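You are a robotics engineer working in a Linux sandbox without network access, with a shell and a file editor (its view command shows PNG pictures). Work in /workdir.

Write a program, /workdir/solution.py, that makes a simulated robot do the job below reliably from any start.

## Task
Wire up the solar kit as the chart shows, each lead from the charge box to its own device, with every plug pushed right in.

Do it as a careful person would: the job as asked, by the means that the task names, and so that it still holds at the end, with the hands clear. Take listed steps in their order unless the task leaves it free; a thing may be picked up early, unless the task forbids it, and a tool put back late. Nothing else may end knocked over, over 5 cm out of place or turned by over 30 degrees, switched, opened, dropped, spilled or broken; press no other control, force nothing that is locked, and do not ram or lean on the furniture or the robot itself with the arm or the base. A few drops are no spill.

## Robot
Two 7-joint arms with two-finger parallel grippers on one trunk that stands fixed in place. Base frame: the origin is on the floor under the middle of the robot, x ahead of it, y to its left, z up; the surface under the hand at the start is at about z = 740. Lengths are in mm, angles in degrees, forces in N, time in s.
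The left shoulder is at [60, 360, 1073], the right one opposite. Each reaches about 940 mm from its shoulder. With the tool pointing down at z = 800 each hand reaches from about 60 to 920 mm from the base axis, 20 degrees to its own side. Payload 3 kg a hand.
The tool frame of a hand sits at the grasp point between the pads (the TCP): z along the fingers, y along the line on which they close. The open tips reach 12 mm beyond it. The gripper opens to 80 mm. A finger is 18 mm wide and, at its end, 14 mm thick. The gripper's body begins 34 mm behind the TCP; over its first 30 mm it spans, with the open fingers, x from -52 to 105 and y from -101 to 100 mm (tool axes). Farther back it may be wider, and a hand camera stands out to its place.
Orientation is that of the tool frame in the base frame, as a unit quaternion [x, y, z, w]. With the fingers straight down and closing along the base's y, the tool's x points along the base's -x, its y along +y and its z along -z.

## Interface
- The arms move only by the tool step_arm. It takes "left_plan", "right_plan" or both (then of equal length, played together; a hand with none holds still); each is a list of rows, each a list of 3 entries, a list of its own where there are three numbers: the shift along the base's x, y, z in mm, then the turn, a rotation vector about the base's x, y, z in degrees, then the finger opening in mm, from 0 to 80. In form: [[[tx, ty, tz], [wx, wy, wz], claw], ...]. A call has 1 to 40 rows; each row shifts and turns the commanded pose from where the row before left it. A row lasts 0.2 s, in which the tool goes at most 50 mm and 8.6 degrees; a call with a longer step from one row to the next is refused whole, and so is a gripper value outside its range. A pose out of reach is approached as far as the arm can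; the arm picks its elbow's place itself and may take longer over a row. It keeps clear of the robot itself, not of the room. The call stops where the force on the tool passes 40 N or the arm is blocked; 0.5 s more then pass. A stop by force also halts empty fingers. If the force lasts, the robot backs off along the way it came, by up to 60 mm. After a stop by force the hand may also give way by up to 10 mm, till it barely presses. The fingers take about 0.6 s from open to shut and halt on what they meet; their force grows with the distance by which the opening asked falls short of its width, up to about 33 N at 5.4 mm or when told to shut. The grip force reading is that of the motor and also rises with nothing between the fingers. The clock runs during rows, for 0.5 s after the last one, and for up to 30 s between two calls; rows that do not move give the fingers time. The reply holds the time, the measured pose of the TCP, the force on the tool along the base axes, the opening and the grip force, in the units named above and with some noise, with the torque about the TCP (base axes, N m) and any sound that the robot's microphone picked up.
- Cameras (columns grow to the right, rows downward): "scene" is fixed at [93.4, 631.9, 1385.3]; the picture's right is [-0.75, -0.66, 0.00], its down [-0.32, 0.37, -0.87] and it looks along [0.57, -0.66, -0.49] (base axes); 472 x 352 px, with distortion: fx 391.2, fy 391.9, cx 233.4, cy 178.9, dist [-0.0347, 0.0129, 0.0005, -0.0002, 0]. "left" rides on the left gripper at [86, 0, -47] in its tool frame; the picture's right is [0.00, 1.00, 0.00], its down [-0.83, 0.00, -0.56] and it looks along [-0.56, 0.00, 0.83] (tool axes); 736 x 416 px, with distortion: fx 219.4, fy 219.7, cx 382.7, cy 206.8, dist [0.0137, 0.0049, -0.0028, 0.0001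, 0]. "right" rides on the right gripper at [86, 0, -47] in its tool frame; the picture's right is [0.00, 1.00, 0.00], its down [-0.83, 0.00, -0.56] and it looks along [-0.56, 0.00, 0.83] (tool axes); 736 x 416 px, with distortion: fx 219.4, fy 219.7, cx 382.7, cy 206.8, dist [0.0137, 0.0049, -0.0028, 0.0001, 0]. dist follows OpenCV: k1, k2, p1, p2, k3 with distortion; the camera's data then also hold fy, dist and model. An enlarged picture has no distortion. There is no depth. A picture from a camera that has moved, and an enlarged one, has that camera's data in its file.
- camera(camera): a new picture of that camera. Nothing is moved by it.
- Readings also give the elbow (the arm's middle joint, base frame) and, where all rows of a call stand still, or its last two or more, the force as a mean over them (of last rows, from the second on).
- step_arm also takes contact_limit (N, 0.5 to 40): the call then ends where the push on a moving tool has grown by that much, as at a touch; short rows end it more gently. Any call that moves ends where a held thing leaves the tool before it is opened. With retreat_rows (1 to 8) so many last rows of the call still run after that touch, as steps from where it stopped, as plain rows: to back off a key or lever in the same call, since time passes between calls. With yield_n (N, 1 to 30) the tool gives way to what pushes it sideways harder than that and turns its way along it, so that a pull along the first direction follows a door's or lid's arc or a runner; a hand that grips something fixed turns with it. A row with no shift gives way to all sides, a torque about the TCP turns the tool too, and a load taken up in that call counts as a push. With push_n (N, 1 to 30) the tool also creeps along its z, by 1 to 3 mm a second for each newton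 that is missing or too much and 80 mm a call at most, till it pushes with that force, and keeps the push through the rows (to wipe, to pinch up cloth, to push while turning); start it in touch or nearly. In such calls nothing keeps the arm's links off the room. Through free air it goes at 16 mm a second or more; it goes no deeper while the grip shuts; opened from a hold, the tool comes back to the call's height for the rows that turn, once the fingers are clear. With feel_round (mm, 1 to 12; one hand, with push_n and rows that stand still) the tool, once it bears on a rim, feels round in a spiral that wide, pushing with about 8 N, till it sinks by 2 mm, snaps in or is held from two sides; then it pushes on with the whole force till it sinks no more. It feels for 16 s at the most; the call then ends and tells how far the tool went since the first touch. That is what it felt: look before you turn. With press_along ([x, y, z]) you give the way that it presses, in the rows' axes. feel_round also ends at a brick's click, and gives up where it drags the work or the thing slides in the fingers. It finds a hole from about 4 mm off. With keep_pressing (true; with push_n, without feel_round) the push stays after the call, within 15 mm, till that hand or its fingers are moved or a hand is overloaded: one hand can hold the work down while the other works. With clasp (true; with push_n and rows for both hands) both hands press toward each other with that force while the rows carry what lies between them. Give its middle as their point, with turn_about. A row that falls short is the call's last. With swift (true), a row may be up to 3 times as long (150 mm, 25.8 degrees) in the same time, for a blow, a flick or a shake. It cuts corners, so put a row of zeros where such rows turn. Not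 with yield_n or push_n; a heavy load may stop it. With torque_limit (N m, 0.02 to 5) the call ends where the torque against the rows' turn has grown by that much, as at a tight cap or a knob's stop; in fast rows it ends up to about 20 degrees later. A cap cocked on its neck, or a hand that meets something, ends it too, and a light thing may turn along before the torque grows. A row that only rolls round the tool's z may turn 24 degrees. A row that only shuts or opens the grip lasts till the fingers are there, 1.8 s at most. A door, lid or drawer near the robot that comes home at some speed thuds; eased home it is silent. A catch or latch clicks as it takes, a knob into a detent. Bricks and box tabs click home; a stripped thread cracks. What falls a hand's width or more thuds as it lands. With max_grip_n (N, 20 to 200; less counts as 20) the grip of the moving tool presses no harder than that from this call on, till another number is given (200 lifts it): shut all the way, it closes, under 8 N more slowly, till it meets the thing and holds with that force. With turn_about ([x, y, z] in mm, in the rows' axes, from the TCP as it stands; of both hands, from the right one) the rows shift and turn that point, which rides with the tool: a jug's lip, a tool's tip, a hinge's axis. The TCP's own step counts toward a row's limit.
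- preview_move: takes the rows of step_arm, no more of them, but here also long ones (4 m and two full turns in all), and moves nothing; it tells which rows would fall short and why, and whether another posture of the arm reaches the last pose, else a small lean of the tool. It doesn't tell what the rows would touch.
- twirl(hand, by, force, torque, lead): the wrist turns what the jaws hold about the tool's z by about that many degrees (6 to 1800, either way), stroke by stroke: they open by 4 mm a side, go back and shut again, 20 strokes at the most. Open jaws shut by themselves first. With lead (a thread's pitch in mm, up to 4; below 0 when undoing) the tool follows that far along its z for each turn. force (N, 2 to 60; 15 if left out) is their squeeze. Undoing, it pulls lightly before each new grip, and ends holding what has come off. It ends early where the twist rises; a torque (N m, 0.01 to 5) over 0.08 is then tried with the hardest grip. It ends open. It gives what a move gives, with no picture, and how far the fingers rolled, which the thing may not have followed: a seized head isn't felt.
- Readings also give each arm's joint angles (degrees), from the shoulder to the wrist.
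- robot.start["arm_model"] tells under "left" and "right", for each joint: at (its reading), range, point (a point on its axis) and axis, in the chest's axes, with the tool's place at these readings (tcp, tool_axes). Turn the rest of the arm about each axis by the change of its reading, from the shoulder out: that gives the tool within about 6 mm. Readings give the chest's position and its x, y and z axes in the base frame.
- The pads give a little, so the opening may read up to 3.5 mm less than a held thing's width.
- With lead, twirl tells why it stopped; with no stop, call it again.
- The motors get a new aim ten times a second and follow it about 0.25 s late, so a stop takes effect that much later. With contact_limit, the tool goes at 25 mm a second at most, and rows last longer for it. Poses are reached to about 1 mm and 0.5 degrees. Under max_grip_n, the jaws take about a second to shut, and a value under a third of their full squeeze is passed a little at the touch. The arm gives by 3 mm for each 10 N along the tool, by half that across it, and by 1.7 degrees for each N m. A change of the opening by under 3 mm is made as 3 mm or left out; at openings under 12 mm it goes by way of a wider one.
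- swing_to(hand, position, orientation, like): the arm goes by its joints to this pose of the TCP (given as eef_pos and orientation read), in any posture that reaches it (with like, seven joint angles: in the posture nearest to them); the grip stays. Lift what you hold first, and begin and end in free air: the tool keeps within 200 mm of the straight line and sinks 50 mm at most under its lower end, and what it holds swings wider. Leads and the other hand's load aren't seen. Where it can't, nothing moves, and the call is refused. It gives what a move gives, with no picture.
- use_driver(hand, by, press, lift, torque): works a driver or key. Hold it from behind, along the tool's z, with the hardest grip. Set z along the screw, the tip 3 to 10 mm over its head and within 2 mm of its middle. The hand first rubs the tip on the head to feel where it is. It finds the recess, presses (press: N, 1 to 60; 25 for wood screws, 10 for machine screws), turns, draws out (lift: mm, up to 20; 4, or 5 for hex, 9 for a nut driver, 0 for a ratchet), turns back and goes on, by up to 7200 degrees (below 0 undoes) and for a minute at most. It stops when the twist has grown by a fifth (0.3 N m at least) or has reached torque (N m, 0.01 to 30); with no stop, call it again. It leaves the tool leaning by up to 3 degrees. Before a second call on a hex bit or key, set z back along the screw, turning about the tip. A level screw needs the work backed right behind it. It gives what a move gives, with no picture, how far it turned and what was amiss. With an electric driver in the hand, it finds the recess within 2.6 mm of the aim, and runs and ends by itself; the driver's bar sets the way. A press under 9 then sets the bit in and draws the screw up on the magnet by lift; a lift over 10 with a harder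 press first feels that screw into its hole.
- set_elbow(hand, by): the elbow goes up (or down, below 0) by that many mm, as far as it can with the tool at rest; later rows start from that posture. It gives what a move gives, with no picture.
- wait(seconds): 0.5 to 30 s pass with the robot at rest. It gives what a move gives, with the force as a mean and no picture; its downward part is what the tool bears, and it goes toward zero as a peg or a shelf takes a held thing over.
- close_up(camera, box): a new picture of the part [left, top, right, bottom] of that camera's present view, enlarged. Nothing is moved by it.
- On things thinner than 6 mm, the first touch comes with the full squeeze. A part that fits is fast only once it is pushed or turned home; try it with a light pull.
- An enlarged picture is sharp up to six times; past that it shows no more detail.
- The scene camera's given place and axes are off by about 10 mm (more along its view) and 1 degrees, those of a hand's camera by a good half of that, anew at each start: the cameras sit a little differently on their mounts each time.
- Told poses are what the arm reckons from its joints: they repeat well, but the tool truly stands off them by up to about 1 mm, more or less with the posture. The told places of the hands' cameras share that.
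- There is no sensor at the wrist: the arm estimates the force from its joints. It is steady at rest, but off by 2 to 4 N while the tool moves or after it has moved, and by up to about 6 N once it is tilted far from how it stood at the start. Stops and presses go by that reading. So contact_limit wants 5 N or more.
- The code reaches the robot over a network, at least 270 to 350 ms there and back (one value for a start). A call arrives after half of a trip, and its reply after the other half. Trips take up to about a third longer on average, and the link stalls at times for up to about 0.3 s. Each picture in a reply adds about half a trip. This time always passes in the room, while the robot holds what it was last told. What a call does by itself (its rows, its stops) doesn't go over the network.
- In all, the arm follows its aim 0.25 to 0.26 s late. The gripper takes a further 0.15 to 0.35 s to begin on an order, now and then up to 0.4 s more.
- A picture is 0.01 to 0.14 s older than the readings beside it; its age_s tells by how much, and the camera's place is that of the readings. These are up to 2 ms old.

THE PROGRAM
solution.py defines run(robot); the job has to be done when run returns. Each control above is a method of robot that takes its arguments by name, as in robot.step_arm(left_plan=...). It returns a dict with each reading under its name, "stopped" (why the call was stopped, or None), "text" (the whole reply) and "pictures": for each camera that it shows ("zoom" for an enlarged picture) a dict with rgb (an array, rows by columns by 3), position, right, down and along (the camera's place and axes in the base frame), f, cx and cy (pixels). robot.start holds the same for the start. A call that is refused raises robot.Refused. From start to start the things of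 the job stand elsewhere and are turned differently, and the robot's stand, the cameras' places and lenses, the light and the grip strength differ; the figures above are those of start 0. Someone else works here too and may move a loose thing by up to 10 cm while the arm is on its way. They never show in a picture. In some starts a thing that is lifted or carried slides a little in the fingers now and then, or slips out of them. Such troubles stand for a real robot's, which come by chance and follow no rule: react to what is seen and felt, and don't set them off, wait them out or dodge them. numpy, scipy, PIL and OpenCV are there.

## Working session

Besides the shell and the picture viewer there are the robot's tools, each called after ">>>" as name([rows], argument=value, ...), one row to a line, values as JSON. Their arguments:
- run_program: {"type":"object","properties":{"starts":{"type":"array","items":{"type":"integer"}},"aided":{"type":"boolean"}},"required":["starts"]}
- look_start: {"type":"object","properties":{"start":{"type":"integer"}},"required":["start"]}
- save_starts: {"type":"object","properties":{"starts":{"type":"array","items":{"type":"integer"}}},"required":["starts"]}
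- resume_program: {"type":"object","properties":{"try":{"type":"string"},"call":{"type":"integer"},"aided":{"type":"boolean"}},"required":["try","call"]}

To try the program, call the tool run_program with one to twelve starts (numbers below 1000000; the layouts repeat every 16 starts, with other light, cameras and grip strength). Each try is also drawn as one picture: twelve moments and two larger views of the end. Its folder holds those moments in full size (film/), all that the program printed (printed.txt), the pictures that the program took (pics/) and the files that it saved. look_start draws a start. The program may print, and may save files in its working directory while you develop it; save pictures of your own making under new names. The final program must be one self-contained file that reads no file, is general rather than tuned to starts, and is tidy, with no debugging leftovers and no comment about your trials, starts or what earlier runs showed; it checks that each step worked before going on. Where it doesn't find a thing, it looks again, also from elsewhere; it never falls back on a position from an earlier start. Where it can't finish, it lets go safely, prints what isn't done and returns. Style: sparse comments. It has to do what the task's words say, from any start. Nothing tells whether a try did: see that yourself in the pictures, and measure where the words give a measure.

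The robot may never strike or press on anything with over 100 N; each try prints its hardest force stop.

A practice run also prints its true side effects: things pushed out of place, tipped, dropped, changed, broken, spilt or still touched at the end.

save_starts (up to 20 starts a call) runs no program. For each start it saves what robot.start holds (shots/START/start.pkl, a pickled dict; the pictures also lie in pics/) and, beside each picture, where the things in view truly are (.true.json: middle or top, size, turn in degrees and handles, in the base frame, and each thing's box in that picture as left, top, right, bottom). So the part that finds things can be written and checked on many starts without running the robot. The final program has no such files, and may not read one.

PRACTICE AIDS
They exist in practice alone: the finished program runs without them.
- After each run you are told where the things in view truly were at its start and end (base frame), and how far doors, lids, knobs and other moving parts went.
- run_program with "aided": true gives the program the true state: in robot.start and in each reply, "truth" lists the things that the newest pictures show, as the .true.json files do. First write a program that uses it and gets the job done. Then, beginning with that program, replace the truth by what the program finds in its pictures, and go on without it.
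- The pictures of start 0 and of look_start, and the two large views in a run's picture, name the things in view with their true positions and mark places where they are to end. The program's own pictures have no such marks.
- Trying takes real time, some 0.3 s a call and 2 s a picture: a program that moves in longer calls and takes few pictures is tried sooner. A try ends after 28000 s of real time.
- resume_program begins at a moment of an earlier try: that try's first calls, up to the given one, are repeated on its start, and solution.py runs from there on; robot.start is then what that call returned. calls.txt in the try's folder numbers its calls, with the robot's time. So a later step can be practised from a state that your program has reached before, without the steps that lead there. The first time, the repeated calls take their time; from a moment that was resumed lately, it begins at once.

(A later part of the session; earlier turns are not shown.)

```bash
cd /workdir && cat src/a_core.py src/b_kit.py
```

```text
"""Wires up the solar kit: each lead from its socket on the charge box to its own device."""
from dataclasses import dataclass, replace
from itertools import product

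import cv2
import numpy as np
from scipy import ndimage
from scipy.optimize import least_squares
from scipy.spatial import cKDTree
from scipy.spatial.transform import Rotation

X, Y, Z = np.eye(3)
CHART = {"red": "battery", "yellow": "panel", "white": "lamp", "green": "lantern", "blue": "fan", "black": "radio"}
FACES = {"panel": (0.26, 0.27, 0.27), "lamp": (1.05, 1.04, 1.0), "lantern": (0.3, 0.62, 0.32),
         "fan": (0.24, 0.43, 0.78), "radio": (0.54, 0.37, 0.28)}
PAINT = {"red": (200, 35, 30), "yellow": (225, 185, 30), "white": (225, 225, 220),
         "green": (40, 135, 55), "blue": (35, 85, 185), "black": (35, 35, 38)}
BOX_SOCKETS = dict(zip(PAINT, (100, 60, 20, -20, -60, -100)))
HUES = {"red": (27, 16, 0.95), "yellow": (84, 13, 1.05), "green": (155, 30, 0.45), "blue": (-115, 35, 0.75)}
FLAT = ("blue", "black")
SOCKET_HEIGHT = 52.0
MOST_MOVES = 26


class Trouble(Exception):
    pass


def turn(axis, degrees):
    return Rotation.from_rotvec(np.multiply(axis, degrees), degrees=True).as_matrix()


def rotvec(R):
    return Rotation.from_matrix(R).as_rotvec(degrees=True)


def wrap(angle):
    return (angle + 180.0) % 360.0 - 180.0


def ramp(value, zero, one):
    return np.clip((value - zero) / (one - zero), 0, 1)


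def heading(yaw):
    return turn(Z, yaw) @ X


def tool(yaw, tilt, roll=0.0):
    """Fingers down, leaning by tilt towards the heading yaw, with the camera behind them."""
    return turn(Z, yaw) @ turn(X, roll) @ turn(Y, 180.0 - tilt)


class View:
    """An undistorted picture with the place of its camera."""

    def __init__(self, picture, mount_error):
        self.rgb = np.asarray(picture["rgb"], np.uint8)
        self.f = picture["f"]
        self.middle = np.array([picture["cx"], picture["cy"]])
        self.told_at = np.array(picture["position"], float)
        axes = np.stack([picture["right"], picture["down"], picture["along"]], 1)
        self.told_axes = Rotation.from_matrix(axes).as_matrix()
        self.correct(mount_error)

    def correct(self, mount_error):
        self.at = self.told_at + self.told_axes @ mount_error[:3]
        self.axes = self.told_axes @ turn(mount_error[3:], 1)

    def project(self, points):
        q = (np.asarray(points) - self.at) @ self.axes
        return q[..., :2] / np.maximum(q[..., 2:], 1e-3) * self.f + self.middle

    def homography(self, origin, across, down):
        lens = np.array([[self.f, 0, self.middle[0]], [0, self.f, self.middle[1]], [0, 0, 1]])
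        return lens @ self.axes.T @ np.stack([across, down, origin - self.at], 1)

    def warp(self, image, origin, across, down, shape, border=cv2.BORDER_CONSTANT):
        return cv2.warpPerspective(image, self.homography(origin, across, down), shape[::-1], borderMode=border,
                                   flags=cv2.INTER_LINEAR | cv2.WARP_INVERSE_MAP)

    def plane(self, *grid):
        """The picture laid onto a plane, and where on it the picture has data."""
        seen = self.warp(np.full(self.rgb.shape[:2], 255, np.uint8), *grid) == 255
        return self.warp(self.rgb, *grid, cv2.BORDER_REPLICATE).astype(np.float32), seen


class Arm:
    def __init__(self, robot, name, readings):
        self.robot, self.name, self.readings = robot, name, readings
        self.side = 1 if name == "left" else -1
        self.opening = float(np.clip(self.read("grip_width"), 0, 80))
        self.shoulder = np.add(robot.start["chest position"], robot.start["arm_model"][name]["point"][0])
        self.kit, self.heard = None, ""
        self.mount_error = np.zeros(6)
        self.lens = robot.start["pictures"][name]
        self.mounts = []
        self.note_mount(View(self.lens, self.mount_error))

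    def read(self, what):
        return np.array(self.readings[f"{self.name}_{what}"], float)

    @property
    def at(self):
        return self.read("eef_pos")

    @property
    def axes(self):
        return Rotation.from_quat(self.read("orientation")).as_matrix()

    def note_mount(self, view):
        self.mounts.append((self.axes.T @ (view.told_at - self.at), self.axes.T @ view.told_axes))
        self.mount_at = np.mean([m[0] for m in self.mounts], 0)
        self.mount_axes = Rotation.from_matrix([m[1] for m in self.mounts]).mean().as_matrix()

    def pose(self, at, yaw, tilt):
        """A pose of the tool, from the kit's frame to the base's."""
        return self.kit.base(at), tool(self.kit.yaw + yaw, tilt)

    def unwound(self, yaw):
        """The same heading, within the turn that the wrist can make."""
        return wrap(yaw + 50 * self.side) - 50 * self.side

    @property
    def yaw(self):
        across = self.axes[:, 1]
        return self.unwound(np.degrees(np.arctan2(-across[0], across[1])) - self.kit.yaw)

    @property
    def tilt(self):
        return np.degrees(np.arcsin(-self.axes[2, 0]))

    @property
    def place(self):
        return self.kit.local(self.at)

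    def strain(self, at, yaw, tilt=28):
        """A cost that rises as a place and heading in the kit's frame near the end of the arm's reach."""
        way = self.kit.base(at) - self.shoulder
        twist = (self.unwound(yaw) - np.degrees(np.arctan2(way[..., 1], way[..., 0]))) * self.side
        to_wrist = np.linalg.norm(way[..., :2], axis=-1) - 210 * np.sin(np.radians(tilt)) * np.cos(np.radians(twist))
        return 30 * (ramp(twist, 95, 135) ** 2 + ramp(twist, -150, -200) ** 2 + ramp(to_wrist, 760, 815) ** 2)

    def rows(self, poses, step=40.0, spin=8.0):
        rows, p0, R0 = [], self.at, self.axes
        for p, R in poses:
            shift, twist = np.asarray(p) - p0, rotvec(R @ R0.T)
            n = int(max(np.linalg.norm(shift) / step, np.linalg.norm(twist) / spin)) + 1
            rows += [[(shift / n).tolist(), (twist / n).tolist(), self.opening]] * n
            p0, R0 = np.asarray(p), R
        return rows

    def still(self, n):
        return [[[0.0] * 3, [0.0] * 3, self.opening]] * n

    def play(self, rows, **options):
        """Runs the rows and returns why they were stopped, if they were."""
        for i in range(0, len(rows), 40):
            reply = self.robot.step_arm(**{f"{self.name}_plan": rows[i:i + 40]}, **options)
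            self.readings.update(reply)
            self.heard += " ".join(line for line in reply["text"].splitlines() if line.startswith("heard"))
            dbg_move(self, reply, options)  #DBG
            if reply["stopped"]:
                return reply["stopped"]
        return None

    def go(self, *poses, step=40.0, spin=8.0, settle=0, **options):
        return self.play(self.rows(poses, step, spin) + self.still(settle), **options)

    def reaches(self, *poses):
        rows = self.rows(poses, step=400.0, spin=70.0)
        reply = self.robot.preview_move(**{f"{self.name}_plan": rows})
        if "fall short" in reply["text"]: dbg(reply["text"])  #DBG
        return "fall short" not in reply["text"]

    def raise_elbow(self):
        if abs(self.read("joint angles")[2]) > 25:
            self.readings.update(self.robot.set_elbow(hand=self.name, by=250))
            dbg_move(self, self.readings, 'elbow')  #DBG

    def grip(self, opening, **options):
        self.opening = float(opening)
        self.play(self.still(2), **options)
        return float(self.read("grip_width"))

    def look(self, points):
        """An enlarged picture of the part of the view that holds these points."""
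        axes = self.axes @ self.mount_axes
        q = (np.asarray(points) - self.at - self.axes @ self.mount_at) @ axes - self.mount_error[:3]
        q = q @ turn(self.mount_error[3:], 1)
        pixels = q[:, :2] / np.maximum(q[:, 2:], 1.0) * self.lens["f"] + [self.lens["cx"], self.lens["cy"]]
        full = np.array(self.lens["rgb"].shape[1::-1])
        low, high = np.clip(pixels.min(0), 0, full), np.clip(pixels.max(0), 0, full)
        size = full * np.clip(((high - low) / full).max(), 1 / 6, 0.98)
        low = np.clip((low + high - size) / 2, 0, full - size)
        box = [int(v) for v in (*low, *(low + size))]
        view = View(self.robot.close_up(camera=self.name, box=box)["pictures"]["zoom"], self.mount_error)
        if len(self.mounts) < 30:
            self.note_mount(view)
        return view


def around(centre, half):
    return np.asarray(centre) + np.array([[a, b, c] for a in (-1, 1) for b in (-1, 1) for c in (-1, 1)]) * half


# ---- the sockets ----

def plate_pattern(flat, u, v, ground, plate=185.0):
    """A socket's light plate and dark hole, drawn over the coordinates u, v (mm from its middle)."""
    def inside(distance):
        return np.clip(0.5 - distance / 0.6, 0, 1)[..., None]

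    hole = np.maximum(abs(u) - 7.0, abs(v) - 3.2) if flat else np.hypot(u, v) - 3.6
    image = ground + (plate - ground) * inside(np.maximum(abs(u) - 11, abs(v) - 8))
    return (image + (40.0 - image) * inside(hole)).astype(np.float32)


def box_pattern():
    """The front of the charge box at 1 mm a pixel: six sockets, each under the colour of its lead."""
    v, u = np.mgrid[42:-17:-1, 122:-123:-1].astype(float)
    image = np.full(u.shape + (3,), 80.0)
    for colour, y in BOX_SOCKETS.items():
        image = plate_pattern(colour in FLAT, u - y, v, image)
        image[(abs(u - y) <= 16) & (abs(v - 33) <= 5)] = PAINT[colour]
    return cv2.GaussianBlur(image, (0, 0), 1.2)


def best_match(image, pattern):
    """Score and sub-pixel place (column, row) of the pattern's corner."""
    scores = cv2.matchTemplate(image, pattern, cv2.TM_CCOEFF_NORMED)
    _, score, _, (c, r) = cv2.minMaxLoc(scores)
    if not (0 < r < scores.shape[0] - 1 and 0 < c < scores.shape[1] - 1):
        return 0.0, np.array([c, r], float)
    fine = [(a - b) / min(2 * (a - 2 * m + b), -1e-9) for a, m, b in (scores[r, c - 1:c + 2], scores[r - 1:r + 2, c])]
    return score, np.array([c, r]) + fine


def find_box(view, guess, yaw, reach):
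    """The middle of the box's row of sockets, sought within reach (ahead, aside, up) of a guess."""
    ahead, left = heading(yaw), heading(yaw + 90)
    pattern, best = box_pattern(), (0.0, None)
    shape = (pattern.shape[0] + 2 * reach[2], pattern.shape[1] + 2 * reach[1])
    for depth in np.arange(-reach[0], reach[0] + 1, 4.0):
        corner = guess + ahead * depth + left * reach[1] + Z * reach[2]
        image, seen = view.plane(corner + left * 122 + Z * 42, -left, -Z, shape)
        image[~seen] = 80
        score, (c, r) = best_match(cv2.GaussianBlur(image, (0, 0), 1.0), pattern)
        if score > best[0]:
            best = score, corner - left * c - Z * r
    return best[1] if best[0] > 0.5 else None


def find_plate(view, guess, yaw, flat, reach=5.0, pale=False):
    """The middle of a socket on the upright plane through the guess."""
    left, cell = heading(yaw + 90), 0.2
    v, u = np.mgrid[50:-51:-1, 70:-71:-1] * cell
    pattern = plate_pattern(flat, u, v, np.full(u.shape + (1,), 205.0 if pale else 70.0))[..., 0]
    n = int(reach / cell)
    corner = guess + (left + Z) * n * cell
    image, seen = view.plane(corner + left * 14 + Z * 10, -left * cell, -Z * cell, (101 + 2 * n, 141 + 2 * n))
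    score, (c, r) = best_match(cv2.GaussianBlur(image.min(2), (0, 0), 1.0), cv2.GaussianBlur(pattern, (0, 0), 1.5))
    if score < 0.75 or not seen[int(r):int(r) + 101, int(c):int(c) + 141].all():
        return None
    return corner - (left * c + Z * r) * cell


def box_sightings(view, middle, yaw):
    sightings = []
    for colour, y in BOX_SOCKETS.items():
        place = find_plate(view, middle + heading(yaw + 90) * y, yaw, colour in FLAT)
        if place is not None:
            sightings.append((y, *view.project(place)))
    return np.array(sightings)


def adjust(seen, middle, yaw):
    """The camera's mounting error and the box's place that best explain all sightings."""
    def misfit(x):
        parts = [x[:3] / 30.0, x[3:6] / 2.0, x[9:] / 30.0]
        for view, sightings in seen:
            view.correct(x[:6])
            places = x[6:9] + sightings[:, :1] * heading(x[9] + 90)
            parts.append((view.project(places) - sightings[:, 1:]).ravel() * 250.0 / view.f)
        return np.concatenate(parts)

    fit = least_squares(misfit, np.r_[np.zeros(6), middle, yaw], loss="soft_l1", f_scale=0.5)
    return fit.x[:6], fit.x[6:9], fit.x[9], np.sqrt(np.mean(misfit(fit.x)[7:] ** 2))


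class Kit:
    """The kit as one arm and its camera see it. Its frame: x into the sockets, y to the left, z up from the table."""

    def __init__(self, middle, yaw):
        self.middle, self.yaw = middle, yaw
        self.axes = turn(Z, yaw)
        self.origin = middle - Z * SOCKET_HEIGHT

    def base(self, points):
        return self.origin + np.asarray(points, float) @ self.axes.T

    def local(self, points):
        return (np.asarray(points) - self.origin) @ self.axes


def facing(arm, target, R, distance):
    """The pose that shows the target clear of the fingers."""
    ray = R @ arm.mount_axes @ turn(X, 6) @ Z
    return target - ray * distance - R @ arm.mount_at, R


def calibrate(arm, middle):
    """Looks at the charge box from several sides to learn how the camera sits on the hand."""
    seen, yaw, error = [], 0.0, np.inf
    arm.opening = 80.0
    for distance, swing, tilt, roll in ((340, 0, 20, 0), (270, -35, 30, 0), (270, 35, 30, 0), (260, 0, 30, 30),
                                        (260, 0, 30, -30), (330, 0, 5, 0), (210, 0, 40, 0), (215, 0, 28, 0)):
        arm.go(facing(arm, middle, tool(yaw + swing * arm.side, tilt, roll), distance))
        view = arm.look(around(middle + Z * 12, (10, 140, 45)))
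        found = find_box(view, middle, yaw, (28, 25, 25) if seen else (60, 60, 45))
        sightings = [] if found is None else box_sightings(view, found, yaw)
        if len(sightings) >= 3:
            seen.append((view, sightings))
            arm.mount_error, middle, yaw, error = adjust(seen, found, yaw)
    dbg('calib', arm.name, [len(s) for _, s in seen], arm.mount_error, middle, yaw, error)  #DBG
    if len(seen) < 5 or error > 1.0:
        raise Trouble(f"the {arm.name} camera could not measure the charge box")
    return Kit(middle, yaw)


def device_lead(view, kit, place):
    """The lead that the chart gives to the device round this socket, which is known by its face."""
    face = view.plane(place + kit.axes @ [0, 20, 50], -kit.axes[:, 1], -Z, (75, 41))[0] + 8
    plate = np.median(face[[44, 56], 12:29], (0, 1))
    paint = np.log(np.median(face[62:72, 12:29], (0, 1)) / plate)
    device = min(FACES, key=lambda name: np.linalg.norm(paint - np.log(FACES[name])) + 2 * np.std(paint - np.log(FACES[name])))
    lettering = np.log(face[3:13] / plate)
    if device == "panel" and np.mean(lettering[..., 1] - lettering[..., 2] > 0.45) > 0.08:
        device = "battery"
    return next(colour for colour in CHART if CHART[colour] == device)


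def find_devices(arm, kit, distance):
    """The sockets of the devices on this arm's side of the charge box, by the colour of their lead."""
    sightings = {}
    for middle in arm.side * np.array([200, 310, 420]):
        arm.go(facing(arm, kit.base([0, middle, SOCKET_HEIGHT]), tool(kit.yaw, 26), distance))
        view = arm.look(kit.base(around((0, middle, 65), (5, 90, 45))))
        for y in middle + arm.side * np.arange(-64, 65, 8):
            guess = kit.base([0, y, SOCKET_HEIGHT])
            for flat, pale in ((False, False), (True, False), (False, True)):
                place = find_plate(view, guess, kit.yaw, flat, pale=pale)
                colour = None if place is None else device_lead(view, kit, place)
                if colour and (colour in FLAT, CHART[colour] == "lamp") == (flat, pale):
                    sightings.setdefault(colour, []).append(kit.local(place))
    dbg('devices', {c: np.array(p) for c, p in sightings.items()})  #DBG
    return {colour: np.median(places, 0) for colour, places in sightings.items() if np.ptp(places, axis=0).max() < 5}
```

```bash
cd /workdir && cat src/c_sight.py
```

```text
# ---- the leads ----

TIP_LIKENESS, SHADOW_LIKENESS = {"white": 0.4}, {"black": 0.5}


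def body_half(colour):
    return np.array([15.0, 9.0, 6.0] if colour in FLAT else [15.0, 7.0, 7.0])


class Plug:
    """A plug in the kit's frame: x, y, z of its body's middle, then yaw, pitch and roll. Its own x is its tip's way."""

    def __init__(self, colour, pose):
        self.colour, self.pose, self.half = colour, np.array(pose, float), body_half(colour)
        self.at, self.yaw = self.pose[:3], wrap(self.pose[3])
        self.axes = Rotation.from_euler("ZYX", self.pose[3:], degrees=True).as_matrix()
        self.score, self.cord = 0.0, np.zeros((0, 3))
        trust = ramp(self.at[2] - self.half[2], 1.0, 2.0)
        self.raised, self.sag = trust * (self.at[2] - self.half[2]), trust * self.pose[4]

    def outline(self, eye, rays):
        """How much of each ray's pixel the body with its sleeve, and the metal tip, cover."""
        eye, rays = (eye - self.at) @ self.axes, rays @ self.axes
        j, k = [1, 2, 0], [2, 0, 1]
        a, b = rays[:, j], rays[:, k]
        length = np.hypot(a, b) + 1e-9
        a, b = a / length, b / length

        def cover(x, half, radius):
            o, h = eye - X * x, np.subtract(half, radius)
            gaps = abs(o[j] * b - o[k] * a) - h[j] * abs(b) - h[k] * abs(a)
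            return 0.5 - 0.5 * np.tanh((gaps.max(1) - radius) / 1.0)

        tip = (5, 6, 2.3) if self.colour in FLAT else (5, 2.7, 2.7)
        body, tip = np.maximum(cover(0, self.half, 2.2), cover(-19, (6, 3.7, 3.7), 3.0)), cover(20, tip, 1.5)
        return (body * (1 - tip), tip) if eye[0] > 15 else (body, tip * (1 - body))

    def points(self):
        body = np.mgrid[-1:1:7j, -1:1:3j, -1:1:3j].reshape(3, -1).T * self.half
        ends = [[x, y, z] for x in (-24, -20, 20, 24) for y in (-3.5, 3.5) for z in (-2, 3)]
        return self.at + np.vstack([body, ends]) @ self.axes.T


class Shot:
    """A view of the table in the kit's frame, with each pixel's likeness to the colours of the leads."""

    def __init__(self, view, kit):
        self.view, self.kit, self.eye = view, kit, kit.local(view.at)
        v, u = np.indices(view.rgb.shape[:2], np.float32)
        self.rays = np.dstack([u - view.middle[0], v - view.middle[1], u * 0 + view.f]) @ (view.axes.T @ kit.axes)
        reach = self.eye[0] + self.rays[..., 0] * self.eye[2] / np.maximum(-self.rays[..., 2], 1e-3)
        self.on_table = reach < -17
        level = np.log(cv2.GaussianBlur(view.rgb.astype(np.float32), (0, 0), 0.6) + 8)
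        table = self.table_level(level)
        unshaded = cv2.blur(cv2.morphologyEx(table, cv2.MORPH_CLOSE, np.ones((21, 21))), (5, 5))
        self.masks = self.colours(*(level - cv2.resize(t, level.shape[1::-1]) for t in (table, unshaded)))

    def table_level(self, level):
        """The bare table's colour at each pixel, shadows included."""
        small, bare = level[2::4, 2::4], self.on_table[2::4, 2::4]
        table = np.median(small[bare], 0)
        for size, spread in ((15, 9.0), (9, 0.3)):
            off = small - table
            bare = bare & (np.ptp(off, axis=2) < 0.22) & (abs(off.mean(2)) < spread)
            nearest = ndimage.distance_transform_edt(~bare, return_distances=False, return_indices=True)
            table = cv2.medianBlur(((small[tuple(nearest)] - 2) * 70 + 0.5).astype(np.uint8), size) / 70 + 2
        return cv2.blur(table.astype(np.float32), (3, 3))

    def colours(self, off, off_unshaded):
        light, a, b = off.mean(2), off[..., 0] - off[..., 1], (off[..., 0] + off[..., 1]) / 2 - off[..., 2]
        hue, strength = np.degrees(np.arctan2(b, a)), np.hypot(a, b)
        grey = ramp(strength, 0.3, 0.15)
        masks = {"white": ramp(light, 0.05, 0.45) * grey,
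                 "black": ramp(off_unshaded.mean(2), -0.1, -0.65) * grey * self.on_table}
        for colour, (middle, width, full) in HUES.items():
            masks[colour] = ramp(strength, 0.15 * full, full) * ramp(abs(wrap(hue - middle)), width + 8, width)
        return masks

    def window(self, plug):
        corners = self.view.project(self.kit.base(around(plug.at, (32, 32, 10))))
        low, high = np.maximum(corners.min(0), 0).astype(int), np.maximum(corners.max(0), 0).astype(int)
        return np.s_[low[1]:high[1], low[0]:high[0]]

    def without(self, plugs, colour):
        mask = self.masks[colour].copy()
        for plug in plugs:
            window = self.window(plug)
            covered = np.max(plug.outline(self.eye, self.rays[window].reshape(-1, 3)), 0)
            mask[window] *= covered.reshape(mask[window].shape) < 0.02
        return mask


def fit_plug(plug, shots, known=()):
    """The pose near this one whose outline best matches the colour in all shots."""
    data = []
    for shot in shots:
        window = shot.window(plug)
        rays = shot.rays[window].reshape(-1, 3)
        nearest = (plug.at - shot.eye) @ rays.T / (rays ** 2).sum(1)
        passing = (shot.eye + rays * nearest[:, None] - plug.at) @ plug.axes
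        near = np.flatnonzero((abs(passing[:, 0]) < 28) & (np.hypot(passing[:, 1], passing[:, 2]) < 16))
        near = np.random.default_rng(0).permutation(near)[:900]
        masks = {colour: mask[window].ravel()[near] for colour, mask in shot.masks.items()}
        own = masks.pop(plug.colour)
        foreign = np.max([ramp(m, 0.75, 1.0) if colour == "black" else m for colour, m in masks.items()], 0)
        free = 1 - np.max([p.outline(shot.eye, rays[near])[0] for p in known] + [0 * own], 0)
        data.append((shot.eye, rays[near], own * free, 1 - foreign, free))

    def compare(trial):
        parts = []
        for eye, rays, own, clear, free in data:
            body, tip = trial.outline(eye, rays)
            parts.append([body * free, tip, own, clear])
        return np.hstack(parts)

    def misfit(pose):
        trial = Plug(plug.colour, pose)
        body, tip, own, weight = compare(trial)
        expected = body + TIP_LIKENESS.get(plug.colour, 0) * tip + SHADOW_LIKENESS.get(plug.colour, 0) * (1 - body - tip)
        sunk = max(abs(trial.axes[2]) @ (trial.half - 2.2) + 2.2 - pose[2], 0)
        return np.r_[(pose - plug.pose) / (6, 6, 3, 30, 5, 5), 5 * sunk, (expected - own) * weight]

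    fit = least_squares(misfit, plug.pose, method="lm", x_scale=(1, 1, 1, 4, 4, 6), ftol=2e-3, max_nfev=70)
    found = Plug(plug.colour, fit.x)
    body, tip, own, weight = compare(found)
    inside, outside = body * weight, (1 - body + (8 if plug.colour in FLAT else 0) * tip) * weight
    found.score = inside @ own / (inside.sum() + 20) - outside @ own / (outside.sum() + 20)
    return found


class Scene:
    """The loose plugs and the cords on the table, from shots taken from several places."""
    CELL, SHAPE = 2.0, (210, 400)
    LOW, HIGH = np.arange(2.0, 18, 3), np.arange(21.0, 58, 4)

    def __init__(self, shots, y, loose):
        self.shots, self.corner = shots, np.array([-430.0, y - 400.0])
        self.plugs, self.cords = [], {}
        for colour in PAINT:
            hull = self.hull([shot.masks[colour] for shot in shots], self.LOW)
            plugs = self.find_plugs(colour, hull, loose[colour])
            likeness, height = self.cord_map(colour, plugs)
            for plug in plugs:
                plug.cord = self.follow_cord(plug, likeness, height)[0]
            self.plugs += plugs
            self.cords[colour] = self.ridge(likeness, height, 0.7 if colour == "black" else 0.35)

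    def grid(self, kit, z):
        return kit.base([*self.corner, z]), kit.axes[:, 1] * self.CELL, kit.axes[:, 0] * self.CELL

    def hull(self, masks, heights):
        """How far all shots agree on the colour, for each place at each height."""
        return np.min([[shot.view.warp(mask, *self.grid(shot.kit, z), self.SHAPE) for z in heights]
                       for shot, mask in zip(self.shots, masks)], 0)

    def find_plugs(self, colour, hull, count):
        yaws = np.arange(0, 180, 15.0)
        u, v = np.mgrid[-21:22:3, -12:13:3].reshape(2, -1)
        width = body_half(colour)[1]
        solid = (abs(u) < 15) & (abs(v) < width)
        empty = (abs(u) > 15) & (abs(v) > 4) | (abs(v) > width)
        weights = solid / solid.sum() - 0.7 * empty / empty.sum()
        offsets = np.stack([turn(Z, yaw)[:2, :2] @ [u, v] for yaw in yaws], 1) / self.CELL
        guesses = []
        for z, layer in zip(self.LOW[2::2], hull[2::2]):
            thick = cv2.blur(layer, (5, 5))
            for cell in np.argwhere(thick > 0.45)[:1000 * count]:
                scores = ndimage.map_coordinates(layer, offsets + cell[:, None, None], order=1) @ weights
                guesses.append((scores.max() - z / 100, [*(self.corner + cell * self.CELL), z, yaws[scores.argmax()], 0, 0]))
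        plugs, tried = [], []
        for _, pose in sorted(guesses, reverse=True):
            if len(plugs) == count or len(tried) > count + 1:
                break
            if not any((abs((pose[:3] - p.at) @ p.axes)[:2] < (20, 11)).all() for p in tried):
                tried.append(self.either_way(Plug(colour, pose), plugs, hull[:3].max(0)))
                if tried[-1].score > 0.35:
                    plugs.append(tried[-1])
        return plugs

    def either_way(self, guess, known, likeness):
        """Fits the plug both ways round and keeps the way that has its cord behind it."""
        ahead = fit_plug(guess, self.shots, known)
        back = fit_plug(Plug(guess.colour, [*ahead.at, ahead.yaw + 180, 0, 0]), self.shots, known)
        merits = [plug.score + 0.2 * self.follow_cord(plug, likeness, likeness, 10)[1] for plug in (ahead, back)]
        ahead.other = back.other = abs(merits[0] - merits[1])  #DBG
        return ahead if merits[0] > merits[1] else back

    def cord_map(self, colour, plugs):
        """Seen from above: how like this cord each place is, and at what height."""
        masks = [shot.without(plugs, colour) for shot in self.shots]
        low = self.hull(masks, self.LOW)
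        lying = cv2.dilate(low[0], np.ones((3, 3)))
        for shot, mask in zip(self.shots, masks):
            onto_picture = shot.view.homography(*self.grid(shot.kit, self.LOW[0]))
            mask *= cv2.warpPerspective(lying, onto_picture, mask.shape[::-1]) < 0.35
        hull = np.vstack([low, self.hull(masks, self.HIGH)])
        level = np.argmax([cv2.GaussianBlur(layer ** 2, (0, 0), 1.5) for layer in hull], 0)
        return np.take_along_axis(hull, level[None], 0)[0], np.r_[self.LOW, self.HIGH][level]

    def ridge(self, likeness, height, least):
        found = (likeness > least) & (likeness > 0.8 * cv2.dilate(likeness, np.ones((3, 3))))
        found &= likeness - cv2.morphologyEx(likeness, cv2.MORPH_OPEN, np.ones((7, 7))) > 0.3
        points = np.c_[self.corner + np.argwhere(found) * self.CELL, np.where(height > 6, height, 2)[found]]
        return points[(points[:, 0] < -18) & (points[:, 0] < -0.6 * points[:, 2])]

    def follow_cord(self, plug, likeness, height, steps=50):
        """Points 5 mm apart along the cord from the plug's sleeve on, and how plain it was to see."""
        point, yaw, path, total = (plug.at - plug.axes[:, 0] * 25)[:2], plug.yaw + 180, [], 0.0
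        bends = np.arange(-36, 37, 4.0)
        while len(path) < steps:
            ways = np.stack([np.cos(np.radians(yaw + bends)), np.sin(np.radians(yaw + bends))])
            cells = ((point - self.corner)[:, None, None] + ways[..., None] * np.arange(3, 22, 2.0)) / self.CELL
            scores = ndimage.map_coordinates(likeness, cells, order=1).mean(1) - abs(bends) / 400
            best = scores.argmax()
            if scores[best] < 0.12 and len(path) > 3:
                break
            point, yaw, total = point + ways[:, best] * 5, yaw + bends[best], total + scores[best]
            path.append([*point, np.median(ndimage.map_coordinates(height, cells[:, best, :3], order=0))])
        return np.array(path), total / steps
```

```bash
cd /workdir && cat src/d_plan.py
```

```text
# ---- ways to get at a plug ----

FINGER = 14.5
CORD_LENGTH = 530.0
HAND_PARTS = [((0, 0, -72), (18, 101, 38)), ((-35, 0, -62), (17, 45, 17)), ((69, 0, -72), (19, 30, 25)),
              ((77, 0, -82), (28, 30, 20)), ((0, 0, -190), (50, 50, 80))]
HAND_CORNERS = np.vstack([around(*part) for part in HAND_PARTS])


def tip_drop(tilt):
    """How far the fingers reach below the TCP."""
    return 12 * np.cos(np.radians(tilt)) + 9 * abs(np.sin(np.radians(tilt)))


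def hand_reach(yaw, tilt):
    """How far the hand stands out from the TCP towards the devices."""
    return (HAND_CORNERS @ tool(yaw, tilt)[0]).max()


def hand_gaps(q):
    return np.min([(abs(q - centre) - half).max(-1) for centre, half in HAND_PARTS], 0)


def distances(points, others):
    return cKDTree(others).query(points)[0] if len(others) else np.full(np.shape(points)[:-1], np.inf)


def wired_path(sockets):
    """About where a lead will lie between its two sockets."""
    a, b = (socket.at[1] for socket in sockets)
    t = np.linspace(0, np.pi, 60)
    return np.c_[-40 - (CORD_LENGTH - 0.62 * abs(a - b)) / 1.87 * abs(np.sin(t)) ** 0.8, (a + b + (a - b) * np.cos(t)) / 2]


@dataclass(eq=False)
class Socket:
    """The radio is the tallest thing in the row: the hand must lean back further and hold the plug shorter there."""
    colour: str
    owner: str
    at: np.ndarray
    filled: bool = False

    def __post_init__(self):
        self.tilt, self.set_back = (31.0, 11.0) if self.owner == "radio" else (28.0, 8.0)
        self.plug = Plug(self.colour, [*(self.at - X * 15.5), 0, 0, 0])

    def bars(self, plug):
        """Whether a plug seated here would keep the hand from that loose one."""
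        nearest = -hand_reach(plug.yaw, 28) - 4
        poses = [([min(plug.at[0], nearest), plug.at[1], 16], tool(plug.yaw, 28))]
        if plug.at[0] > nearest:
            poses.append((plug.at - heading(plug.yaw) * 10 + (16, 0, 15), tool(0, 30)))
        return any(hand_gaps((self.plug.points() - at) @ R).min() < 7 for at, R in poses)


@dataclass(eq=False)
class Move:
    """A way to get at a plug: where the hand goes down, in the kit's frame, and what it does from there."""
    kind: str
    plug: Plug
    at: np.ndarray
    yaw: float
    tilt: float
    opening: float
    cost: float
    widths: tuple = (0.0, 0.0)
    behind: float = 0.0
    twist: float = 0.0
    arm: Arm = None
    socket: Socket = None

    def wall_gap(self):
        return -self.at[0] - hand_reach(self.yaw, self.tilt)


class Surroundings:
    """Everything on the table but one plug and the first stretch of its cord."""

    def __init__(self, scene, plug, sockets):
        self.plug, self.sockets = plug, sockets
        self.others = [p for p in scene.plugs if p is not plug]
        seated = [socket.plug for socket in sockets if socket.filled]
        self.solid = np.vstack([p.points() for p in self.others + seated] + [np.zeros((0, 3))])
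        own = np.vstack([plug.at - plug.axes[:, 0] * 25, plug.cord[:32]])
        self.cords = np.vstack([points[distances(points[:, :2], own[:, :2]) > 5] if colour == plug.colour else points
                                for colour, points in scene.cords.items()])
        for other in scene.plugs:
            q = (self.cords - other.at) @ other.axes
            glint = (abs(q - (21, 0, 0)) < (7, other.half[1] - 1, 7)).all(1)
            self.cords = self.cords[~glint & ~(abs(q + (0, 0, 4)) < other.half + (1, 0.5, 0)).all(1)]
        drawn_out = Plug(plug.colour, [-122, *plug.pose[1:]])
        self.open_ground = -158 if any(s.filled and s.bars(drawn_out) for s in sockets) else -122

    def hindrance(self, move):
        """A cost for all that the hand would meet or pinch on its way down."""
        R, cost = tool(move.yaw, move.tilt), 0.0
        for points, size, many, weights in ((self.solid, 1.5, 2, (14, 14)), (self.cords, 2.5, 10, (8, 0.6))):
            points = points[(abs(points - move.at) < 135).all(1)]
            q = (points - move.at - np.array([0, 8, 16, 30, 45])[:, None, None] * Z) @ R
            flare = 0.6 * np.clip(-4 - q[..., 2], 0, 24)
            fingers = np.max([abs(q[..., 0]) - 9, abs(q[..., 1]) - move.opening / 2 - FINGER - flare, q[..., 2] - 12], 0)
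            for gaps, weight in zip((fingers, hand_gaps(q)), weights):
                cost += weight * np.tanh(ramp(gaps.min(0), size, size - 3).sum() / many)
        return cost

    def crossed(self, start, end):
        """Whether a cord lies across this stretch of the plug's length."""
        q = (self.cords - self.plug.at) @ self.plug.axes
        return np.sum((q[:, 0] > start) & (q[:, 0] < end) & (abs(q[:, 1]) < 14) & (q[:, 2] > 3)) > 4

    def in_lane(self):
        """The plugs that lie where this one has to be drawn out, and whether cords lie there."""
        x, y, _ = self.plug.at - heading(self.plug.yaw) * 8
        cords = (abs(self.cords[:, 1] - y) < 25) & (self.cords[:, 0] > self.open_ground - 26) & (self.cords[:, 0] < x - 8)
        return [p for p in self.others if abs(p.at[1] - y) < 48 and self.open_ground - 26 < p.at[0] < x], cords.sum() > 10

    def takes(self, socket):
        """The grip that plugs in: by the rear of the body, with the hand leaning back from the socket."""
        plug, width = self.plug, 2 * self.plug.half[1]
        tilt = min(socket.tilt - plug.sag, 34)
        at = plug.at - heading(plug.yaw) * socket.set_back
        at[2] = tip_drop(tilt) + 1.0 + max(plug.raised + socket.set_back * np.sin(np.radians(plug.sag)), 0)
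        askew = ramp(abs(plug.sag), 5, 14) * 6 + ramp(plug.raised, 2, 9) * 4
        for slack, cost in ((9, 0.0), (5, 0.6)):
            yield Move("plug in", plug, at, plug.yaw, tilt, width + slack, cost + askew,
                       (width - 2.5, width + 1), socket.set_back, socket=socket)

    def holds(self):
        """Grips that will do to lay the plug elsewhere: by its body, sleeve or tip, or by its cord."""
        plug, width = self.plug, 2 * self.plug.half[1]
        spots = []
        for along, size, cost in ((0, width, 0.0), (-8, width, 0.1), (8, width, 0.3), (-27.5, 9, 0.8), (27.5, 12, 2.0)):
            point = plug.at + plug.axes[:, 0] * along
            for floor, high in ((max(point[2] - 6, 1.0), 0.0), (max(point[2] - 3, 5.2), 0.5)):
                spots += [(point, plug.yaw, floor, size + slack, -along, cost + high + tight)
                          for slack, tight in ((10, 0.0), (5, 0.7))]
        for i in range(1, min(len(plug.cord) - 1, 20), 2):
            way = plug.cord[i - 1] - plug.cord[i + 1]
            floor = max(plug.cord[i, 2] - 8, 0.5)
            spots.append((plug.cord[i], np.degrees(np.arctan2(way[1], way[0])), floor, 14, 30 + 5 * i, 2.5 + 0.25 * i))
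        for point, yaw, floor, opening, behind, cost in spots:
            for tilt, twist in ((0, 0), (0, 180)) + ((20, 0), (20, 180), (20, 20), (20, -20)) * int(point[0] > -115):
                at = np.array([*point[:2], floor + tip_drop(tilt)]) - heading(yaw + twist) * tilt / 8
                skewed = twist % 180 != 0
                yield Move("lay aside", plug, at, yaw + twist, tilt, opening + 7 * skewed,
                           cost + tilt / 40 + 0.3 * (twist == 180) + skewed, (0.8, width + 5), behind, twist)

    def rakes(self):
        """Shut fingers go down behind a plug that lies too near the devices for a grip, and draw it out."""
        plug, points = self.plug, self.plug.points()
        for along, cost in ((-8, 0.0), (0, 0.3), (-16, 0.3), (10, 1.0)):
            point = plug.at + plug.axes[:, 0] * along
            far_side = points[abs(points[:, 1] - point[1]) < FINGER + 2, 0].max()
            for tilt in (18, 30, 35):
                heel = np.array([9, 0, 12]) @ tool(0, tilt)[0]
                wanted = far_side - heel + 6 * np.tan(np.radians(tilt)) + 2.5
                at = np.array([min(wanted, -hand_reach(0, tilt) - 3), point[1], max(point[2] + 0.5, 6.5) + tip_drop(tilt)])
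                short = wanted - at[0]
                yield Move("draw out", plug, at, 0.0, tilt, 0.0, 1.0 + cost + tilt / 60 + 0.03 * short ** 2)

    def resting_places(self, move, next_arm):
        """Poses (x, y, yaw) on open ground from which the next arm can take the plug, the best first."""
        plug = self.plug
        x, y, yaw = np.mgrid[-318:-149:12, -264:265:12, -90:91:15].reshape(3, -1).astype(float)
        places, ways = np.c_[x, y], np.c_[np.cos(np.radians(yaw)), np.sin(np.radians(yaw))]
        loops = np.vstack([wired_path(pair) for pair in zip(self.sockets[::2], self.sockets[1::2])
                           if pair[0].colour != plug.colour and not (pair[0].filled and pair[1].filled)] + [np.zeros((0, 2))])
        fast = [s.at for s in self.sockets if s.filled and s.colour == plug.colour]
        cost = sum(weight * ramp(distances(places + ways * along, points[:, :2]), clear, 5) ** 1.5
                   for along, points, clear, weight in ((-4, self.solid, 46, 30), (-4, self.cords, 38, 10),
                                                        (-55, self.solid, 28, 4), (-105, self.solid, 45, 4),
                                                        (0, loops, 50, 0 if fast else 1.5)))
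        cord = plug.cord[:40]
        anchor = cord[-1, :2] + (cord[-1, :2] - cord[-4, :2]) / 3 * (40 - len(cord))
        pull = places - ways * 80 - anchor
        stretch = np.linalg.norm(pull, axis=1) - 145
        before, after = (np.degrees(np.arctan2(way[..., 1], way[..., 0])) for way in (plug.at[:2] - anchor, pull))
        bend = plug.yaw + wrap(before - plug.yaw) + wrap(after - before) - yaw
        cost += 3 * ramp(stretch, 0, -120) + 3 * ramp(stretch, 60, 260) + (bend / 110) ** 2
        trail = anchor + pull * np.linspace(0, 1, 12)[:, None, None]
        for other in self.others:
            cost += 1.5 * ramp(np.linalg.norm(trail - other.at[:2], axis=2).min(0), 45, 15)
        for end in fast:
            cost += 20 * ramp(np.linalg.norm(places - ways * 80 - end[:2], axis=1), 380, 480)
        way_there = np.linalg.norm(places - plug.at[:2], axis=1)
        cost += way_there / 150 + 3 * ramp(way_there + abs(wrap(yaw - plug.yaw)), 50, 20)
        hands, arm = places - ways * move.behind, move.arm
        cost += 10 * ramp(hands[:, 0], -330, -360) + arm.strain(np.c_[hands, 0 * x], yaw + move.twist, move.tilt)
        cost += 20 * (abs(arm.unwound(yaw + move.twist) - arm.unwound(move.yaw) - yaw + plug.yaw) > 180)
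        cost += next_arm.strain(np.c_[places, 0 * x], yaw + 0.3 * bend + 12 * next_arm.side)
        return np.c_[x, y, yaw][np.argsort(cost)]
```

```bash
cd /workdir && cat src/e_hands.py
```

```text
# ---- the handling ----

TURNING_LINE = -145.0
TOUCH = 8.0


def route(arm, at, yaw, tilt, height):
    """Poses that lead to the given height before a place. All turning is done well away from the devices."""
    here, yaw, tilt = arm.place, arm.unwound(yaw), min(tilt, 18)
    start = np.array([min(here[0], TURNING_LINE), here[1], here[2]])
    end = np.array([min(at[0], TURNING_LINE), at[1], height])
    return [(arm.kit.base(start), arm.axes), arm.pose((start + end) / 2, (arm.yaw + yaw) / 2, (arm.tilt + tilt) / 2),
            arm.pose(end, yaw, tilt)]


def way_to(move):
    arm = move.arm
    stand_off = X * max(15 - move.wall_gap(), 0)
    poses = [arm.pose(move.at + lift, move.yaw, move.tilt) for lift in (Z * 62 - stand_off, Z * 24 - stand_off, Z * 18, 0)]
    return route(arm, move.at, move.yaw, move.tilt, 115) + poses


def reach(arm, *poses, **options):
    stopped = arm.go(*poses, **options)
    if stopped or np.linalg.norm(arm.at - poses[-1][0]) > 6 or np.linalg.norm(rotvec(poses[-1][1] @ arm.axes.T)) > 4:
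        raise Trouble(f"the {arm.name} hand was held up on its way")


def go_down(move, may_stop_short):
    arm, poses = move.arm, way_to(move)
    arm.opening = float(move.opening)
    reach(arm, *poses[:3], settle=1)
    reach(arm, *poses[3:5], step=22, spin=4, settle=2)
    arm.go(*poses[5:], step=3.5, contact_limit=TOUCH)
    if np.linalg.norm(arm.at - poses[-1][0]) > may_stop_short:
        raise Trouble("something lies under the fingers")


def check_grip(move):
    if not move.widths[0] <= move.arm.read("grip_width") <= move.widths[1]:
        raise Trouble(f"the {move.plug.colour} plug is not in the fingers as it should be")


def pick_up(move, near, height):
    """Grips the plug, slides it out from under any cord and lifts it. Returns its tip in the tool's frame."""
    arm, plug = move.arm, move.plug
    go_down(move, 3.0 if move.socket else 5.5)
    arm.grip(0)
    try:
        check_grip(move)
    except Trouble:
        arm.grip(move.opening)
        raise
    tip = plug.at + heading(plug.yaw) * 25
    tip[2] = plug.half[2] + plug.raised - 25 * np.sin(np.radians(plug.sag))
    tip = (tip - (arm.place + move.at) / 2) @ tool(move.yaw, move.tilt) * (1, 0, 1)
    stations = [arm.place + Z * 3]
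    if near.crossed(-min(move.behind, 30), 27):
        stations.append(stations[0] - heading(plug.yaw) * 45 + Z * 3)
    elif move.behind < 0 and near.crossed(-20, -move.behind):
        stations.append(stations[0] + heading(plug.yaw) * 45 + Z * 3)
    stations[-1][0] = min(stations[-1][0], max(stations[0][0], TURNING_LINE))
    stations.append([*stations[-1][:2], height])
    reach(arm, *(arm.pose(p, move.yaw, move.tilt) for p in stations), step=14)
    check_grip(move)
    return tip


def carry(move, at, yaw, height, guarded):
    """Once other leads are fast a cord can snag, so the hand then goes slowly and stops at a pull."""
    options = {"contact_limit": TOUCH + 2} if guarded else {}
    reach(move.arm, *route(move.arm, at, yaw, move.tilt, height), step=18, spin=6, **options)
    check_grip(move)


def carrying_height(move):
    return 62 + 0.6 * max(move.behind - 30, 0)


def way_down(move, place):
    """The plug comes in nose first, so that its cord trails straight and does not turn it back."""
    way, floor = heading(place[2]), tip_drop(move.tilt) + 1.5
    at = np.array([*place[:2], floor if move.behind > 45 else max(move.at[2] - move.plug.raised + 0.7, floor)])
    at -= way * move.behind
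    start = at - way * min(65, (at[0] + 370) / max(way[0], 0.1))
    return [[*start[:2], carrying_height(move)], at - way * 20 + Z * 18, at + Z * 10, at]


def lay_down(move, places, guarded):
    arm = move.arm
    for place in places[:400:40]:
        stations, yaw = way_down(move, place), place[2] + move.twist
        poses = [arm.pose(p, yaw, move.tilt) for p in stations]
        if arm.reaches(*route(arm, stations[0], yaw, move.tilt, stations[0][2]), *poses):
            dbg('place', place)  #DBG
            carry(move, stations[0], yaw, stations[0][2], guarded)
            arm.go(*poses[1:], contact_limit=TOUCH)
            arm.grip(arm.read("grip_width") + 9)
            return
    raise Trouble("no place to lay the plug down")


def draw_out(move, near):
    arm = move.arm
    go_down(move, 9.0)
    goal = np.array([min(near.open_ground + 14, move.at[0] - 40), move.at[1], move.at[2] - tip_drop(move.tilt) + tip_drop(15)])
    reach(arm, arm.pose(move.at - X * 12, 0, move.tilt), arm.pose(goal, 0, 15), step=5, contact_limit=TOUCH + 4)
    arm.go(arm.pose(goal + (6, 0, 12), 0, 15), step=14)


def push_home(arm, rim, tip):
    """Pushes until the plug snaps in, rocking it a little if it binds in the socket."""
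    ahead = arm.kit.axes[:, 0].tolist()
    if "snap" not in arm.heard:
        arm.play(arm.still(7), push_n=24, press_along=ahead)
    rocking = [[(sign * shift).tolist(), (sign * twist).tolist(), 0.0] for shift, twist in ((-0.6 * Z, -Y), (0.5 * Y, Z))
               for sign in (1, 1, 0, -1, -1, -1, 0, 1)]
    if "snap" not in arm.heard and arm.place[0] > rim + 3.5:
        arm.play(arm.still(4) + rocking, push_n=30, press_along=ahead, turn_about=(arm.axes @ tip).tolist())
    return "snap" in arm.heard


def plug_in(move, tip):
    arm, socket = move.arm, move.socket
    tilt = max(move.tilt + move.plug.sag, socket.tilt - 1) + 1
    at_rim = socket.at - tool(0, tilt) @ tip

    def pose(ahead, up=0):
        return arm.pose(at_rim + (ahead, 0, up), 0, tilt)

    reach(arm, pose(-45, 24), pose(-18), step=18, spin=4, settle=2)
    dbg_held(move)  #DBG
    for spiral in (0, 4, 8):
        check_grip(move)
        arm.heard = ""
        if not arm.go(pose(-4), step=4, contact_limit=TOUCH, settle=1):
            arm.go(pose(9 if spiral == 0 else -1.5), step=1.5, contact_limit=6)
        dbg('depth', arm.place[0] - at_rim[0]); dbg_tip(move)  #DBG
        if spiral:
            arm.play(arm.still(10), push_n=22, press_along=arm.kit.axes[:, 0].tolist(), feel_round=spiral)
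            dbg_tip(move)  #DBG
        if push_home(arm, at_rim[0], tip):
            socket.filled = True
            arm.grip(move.widths[1] + 7)
            dbg('seated', spiral, arm.place - at_rim); dbg_tip(move)  #DBG
            return
        dbg('not seated', arm.place - at_rim); dbg_tip(move)  #DBG
        arm.go((arm.kit.base([min(arm.place[0] - 8, at_rim[0] - 6), *arm.place[1:]]), arm.axes), step=3)
    reach(arm, pose(-45, 24), step=10)
```

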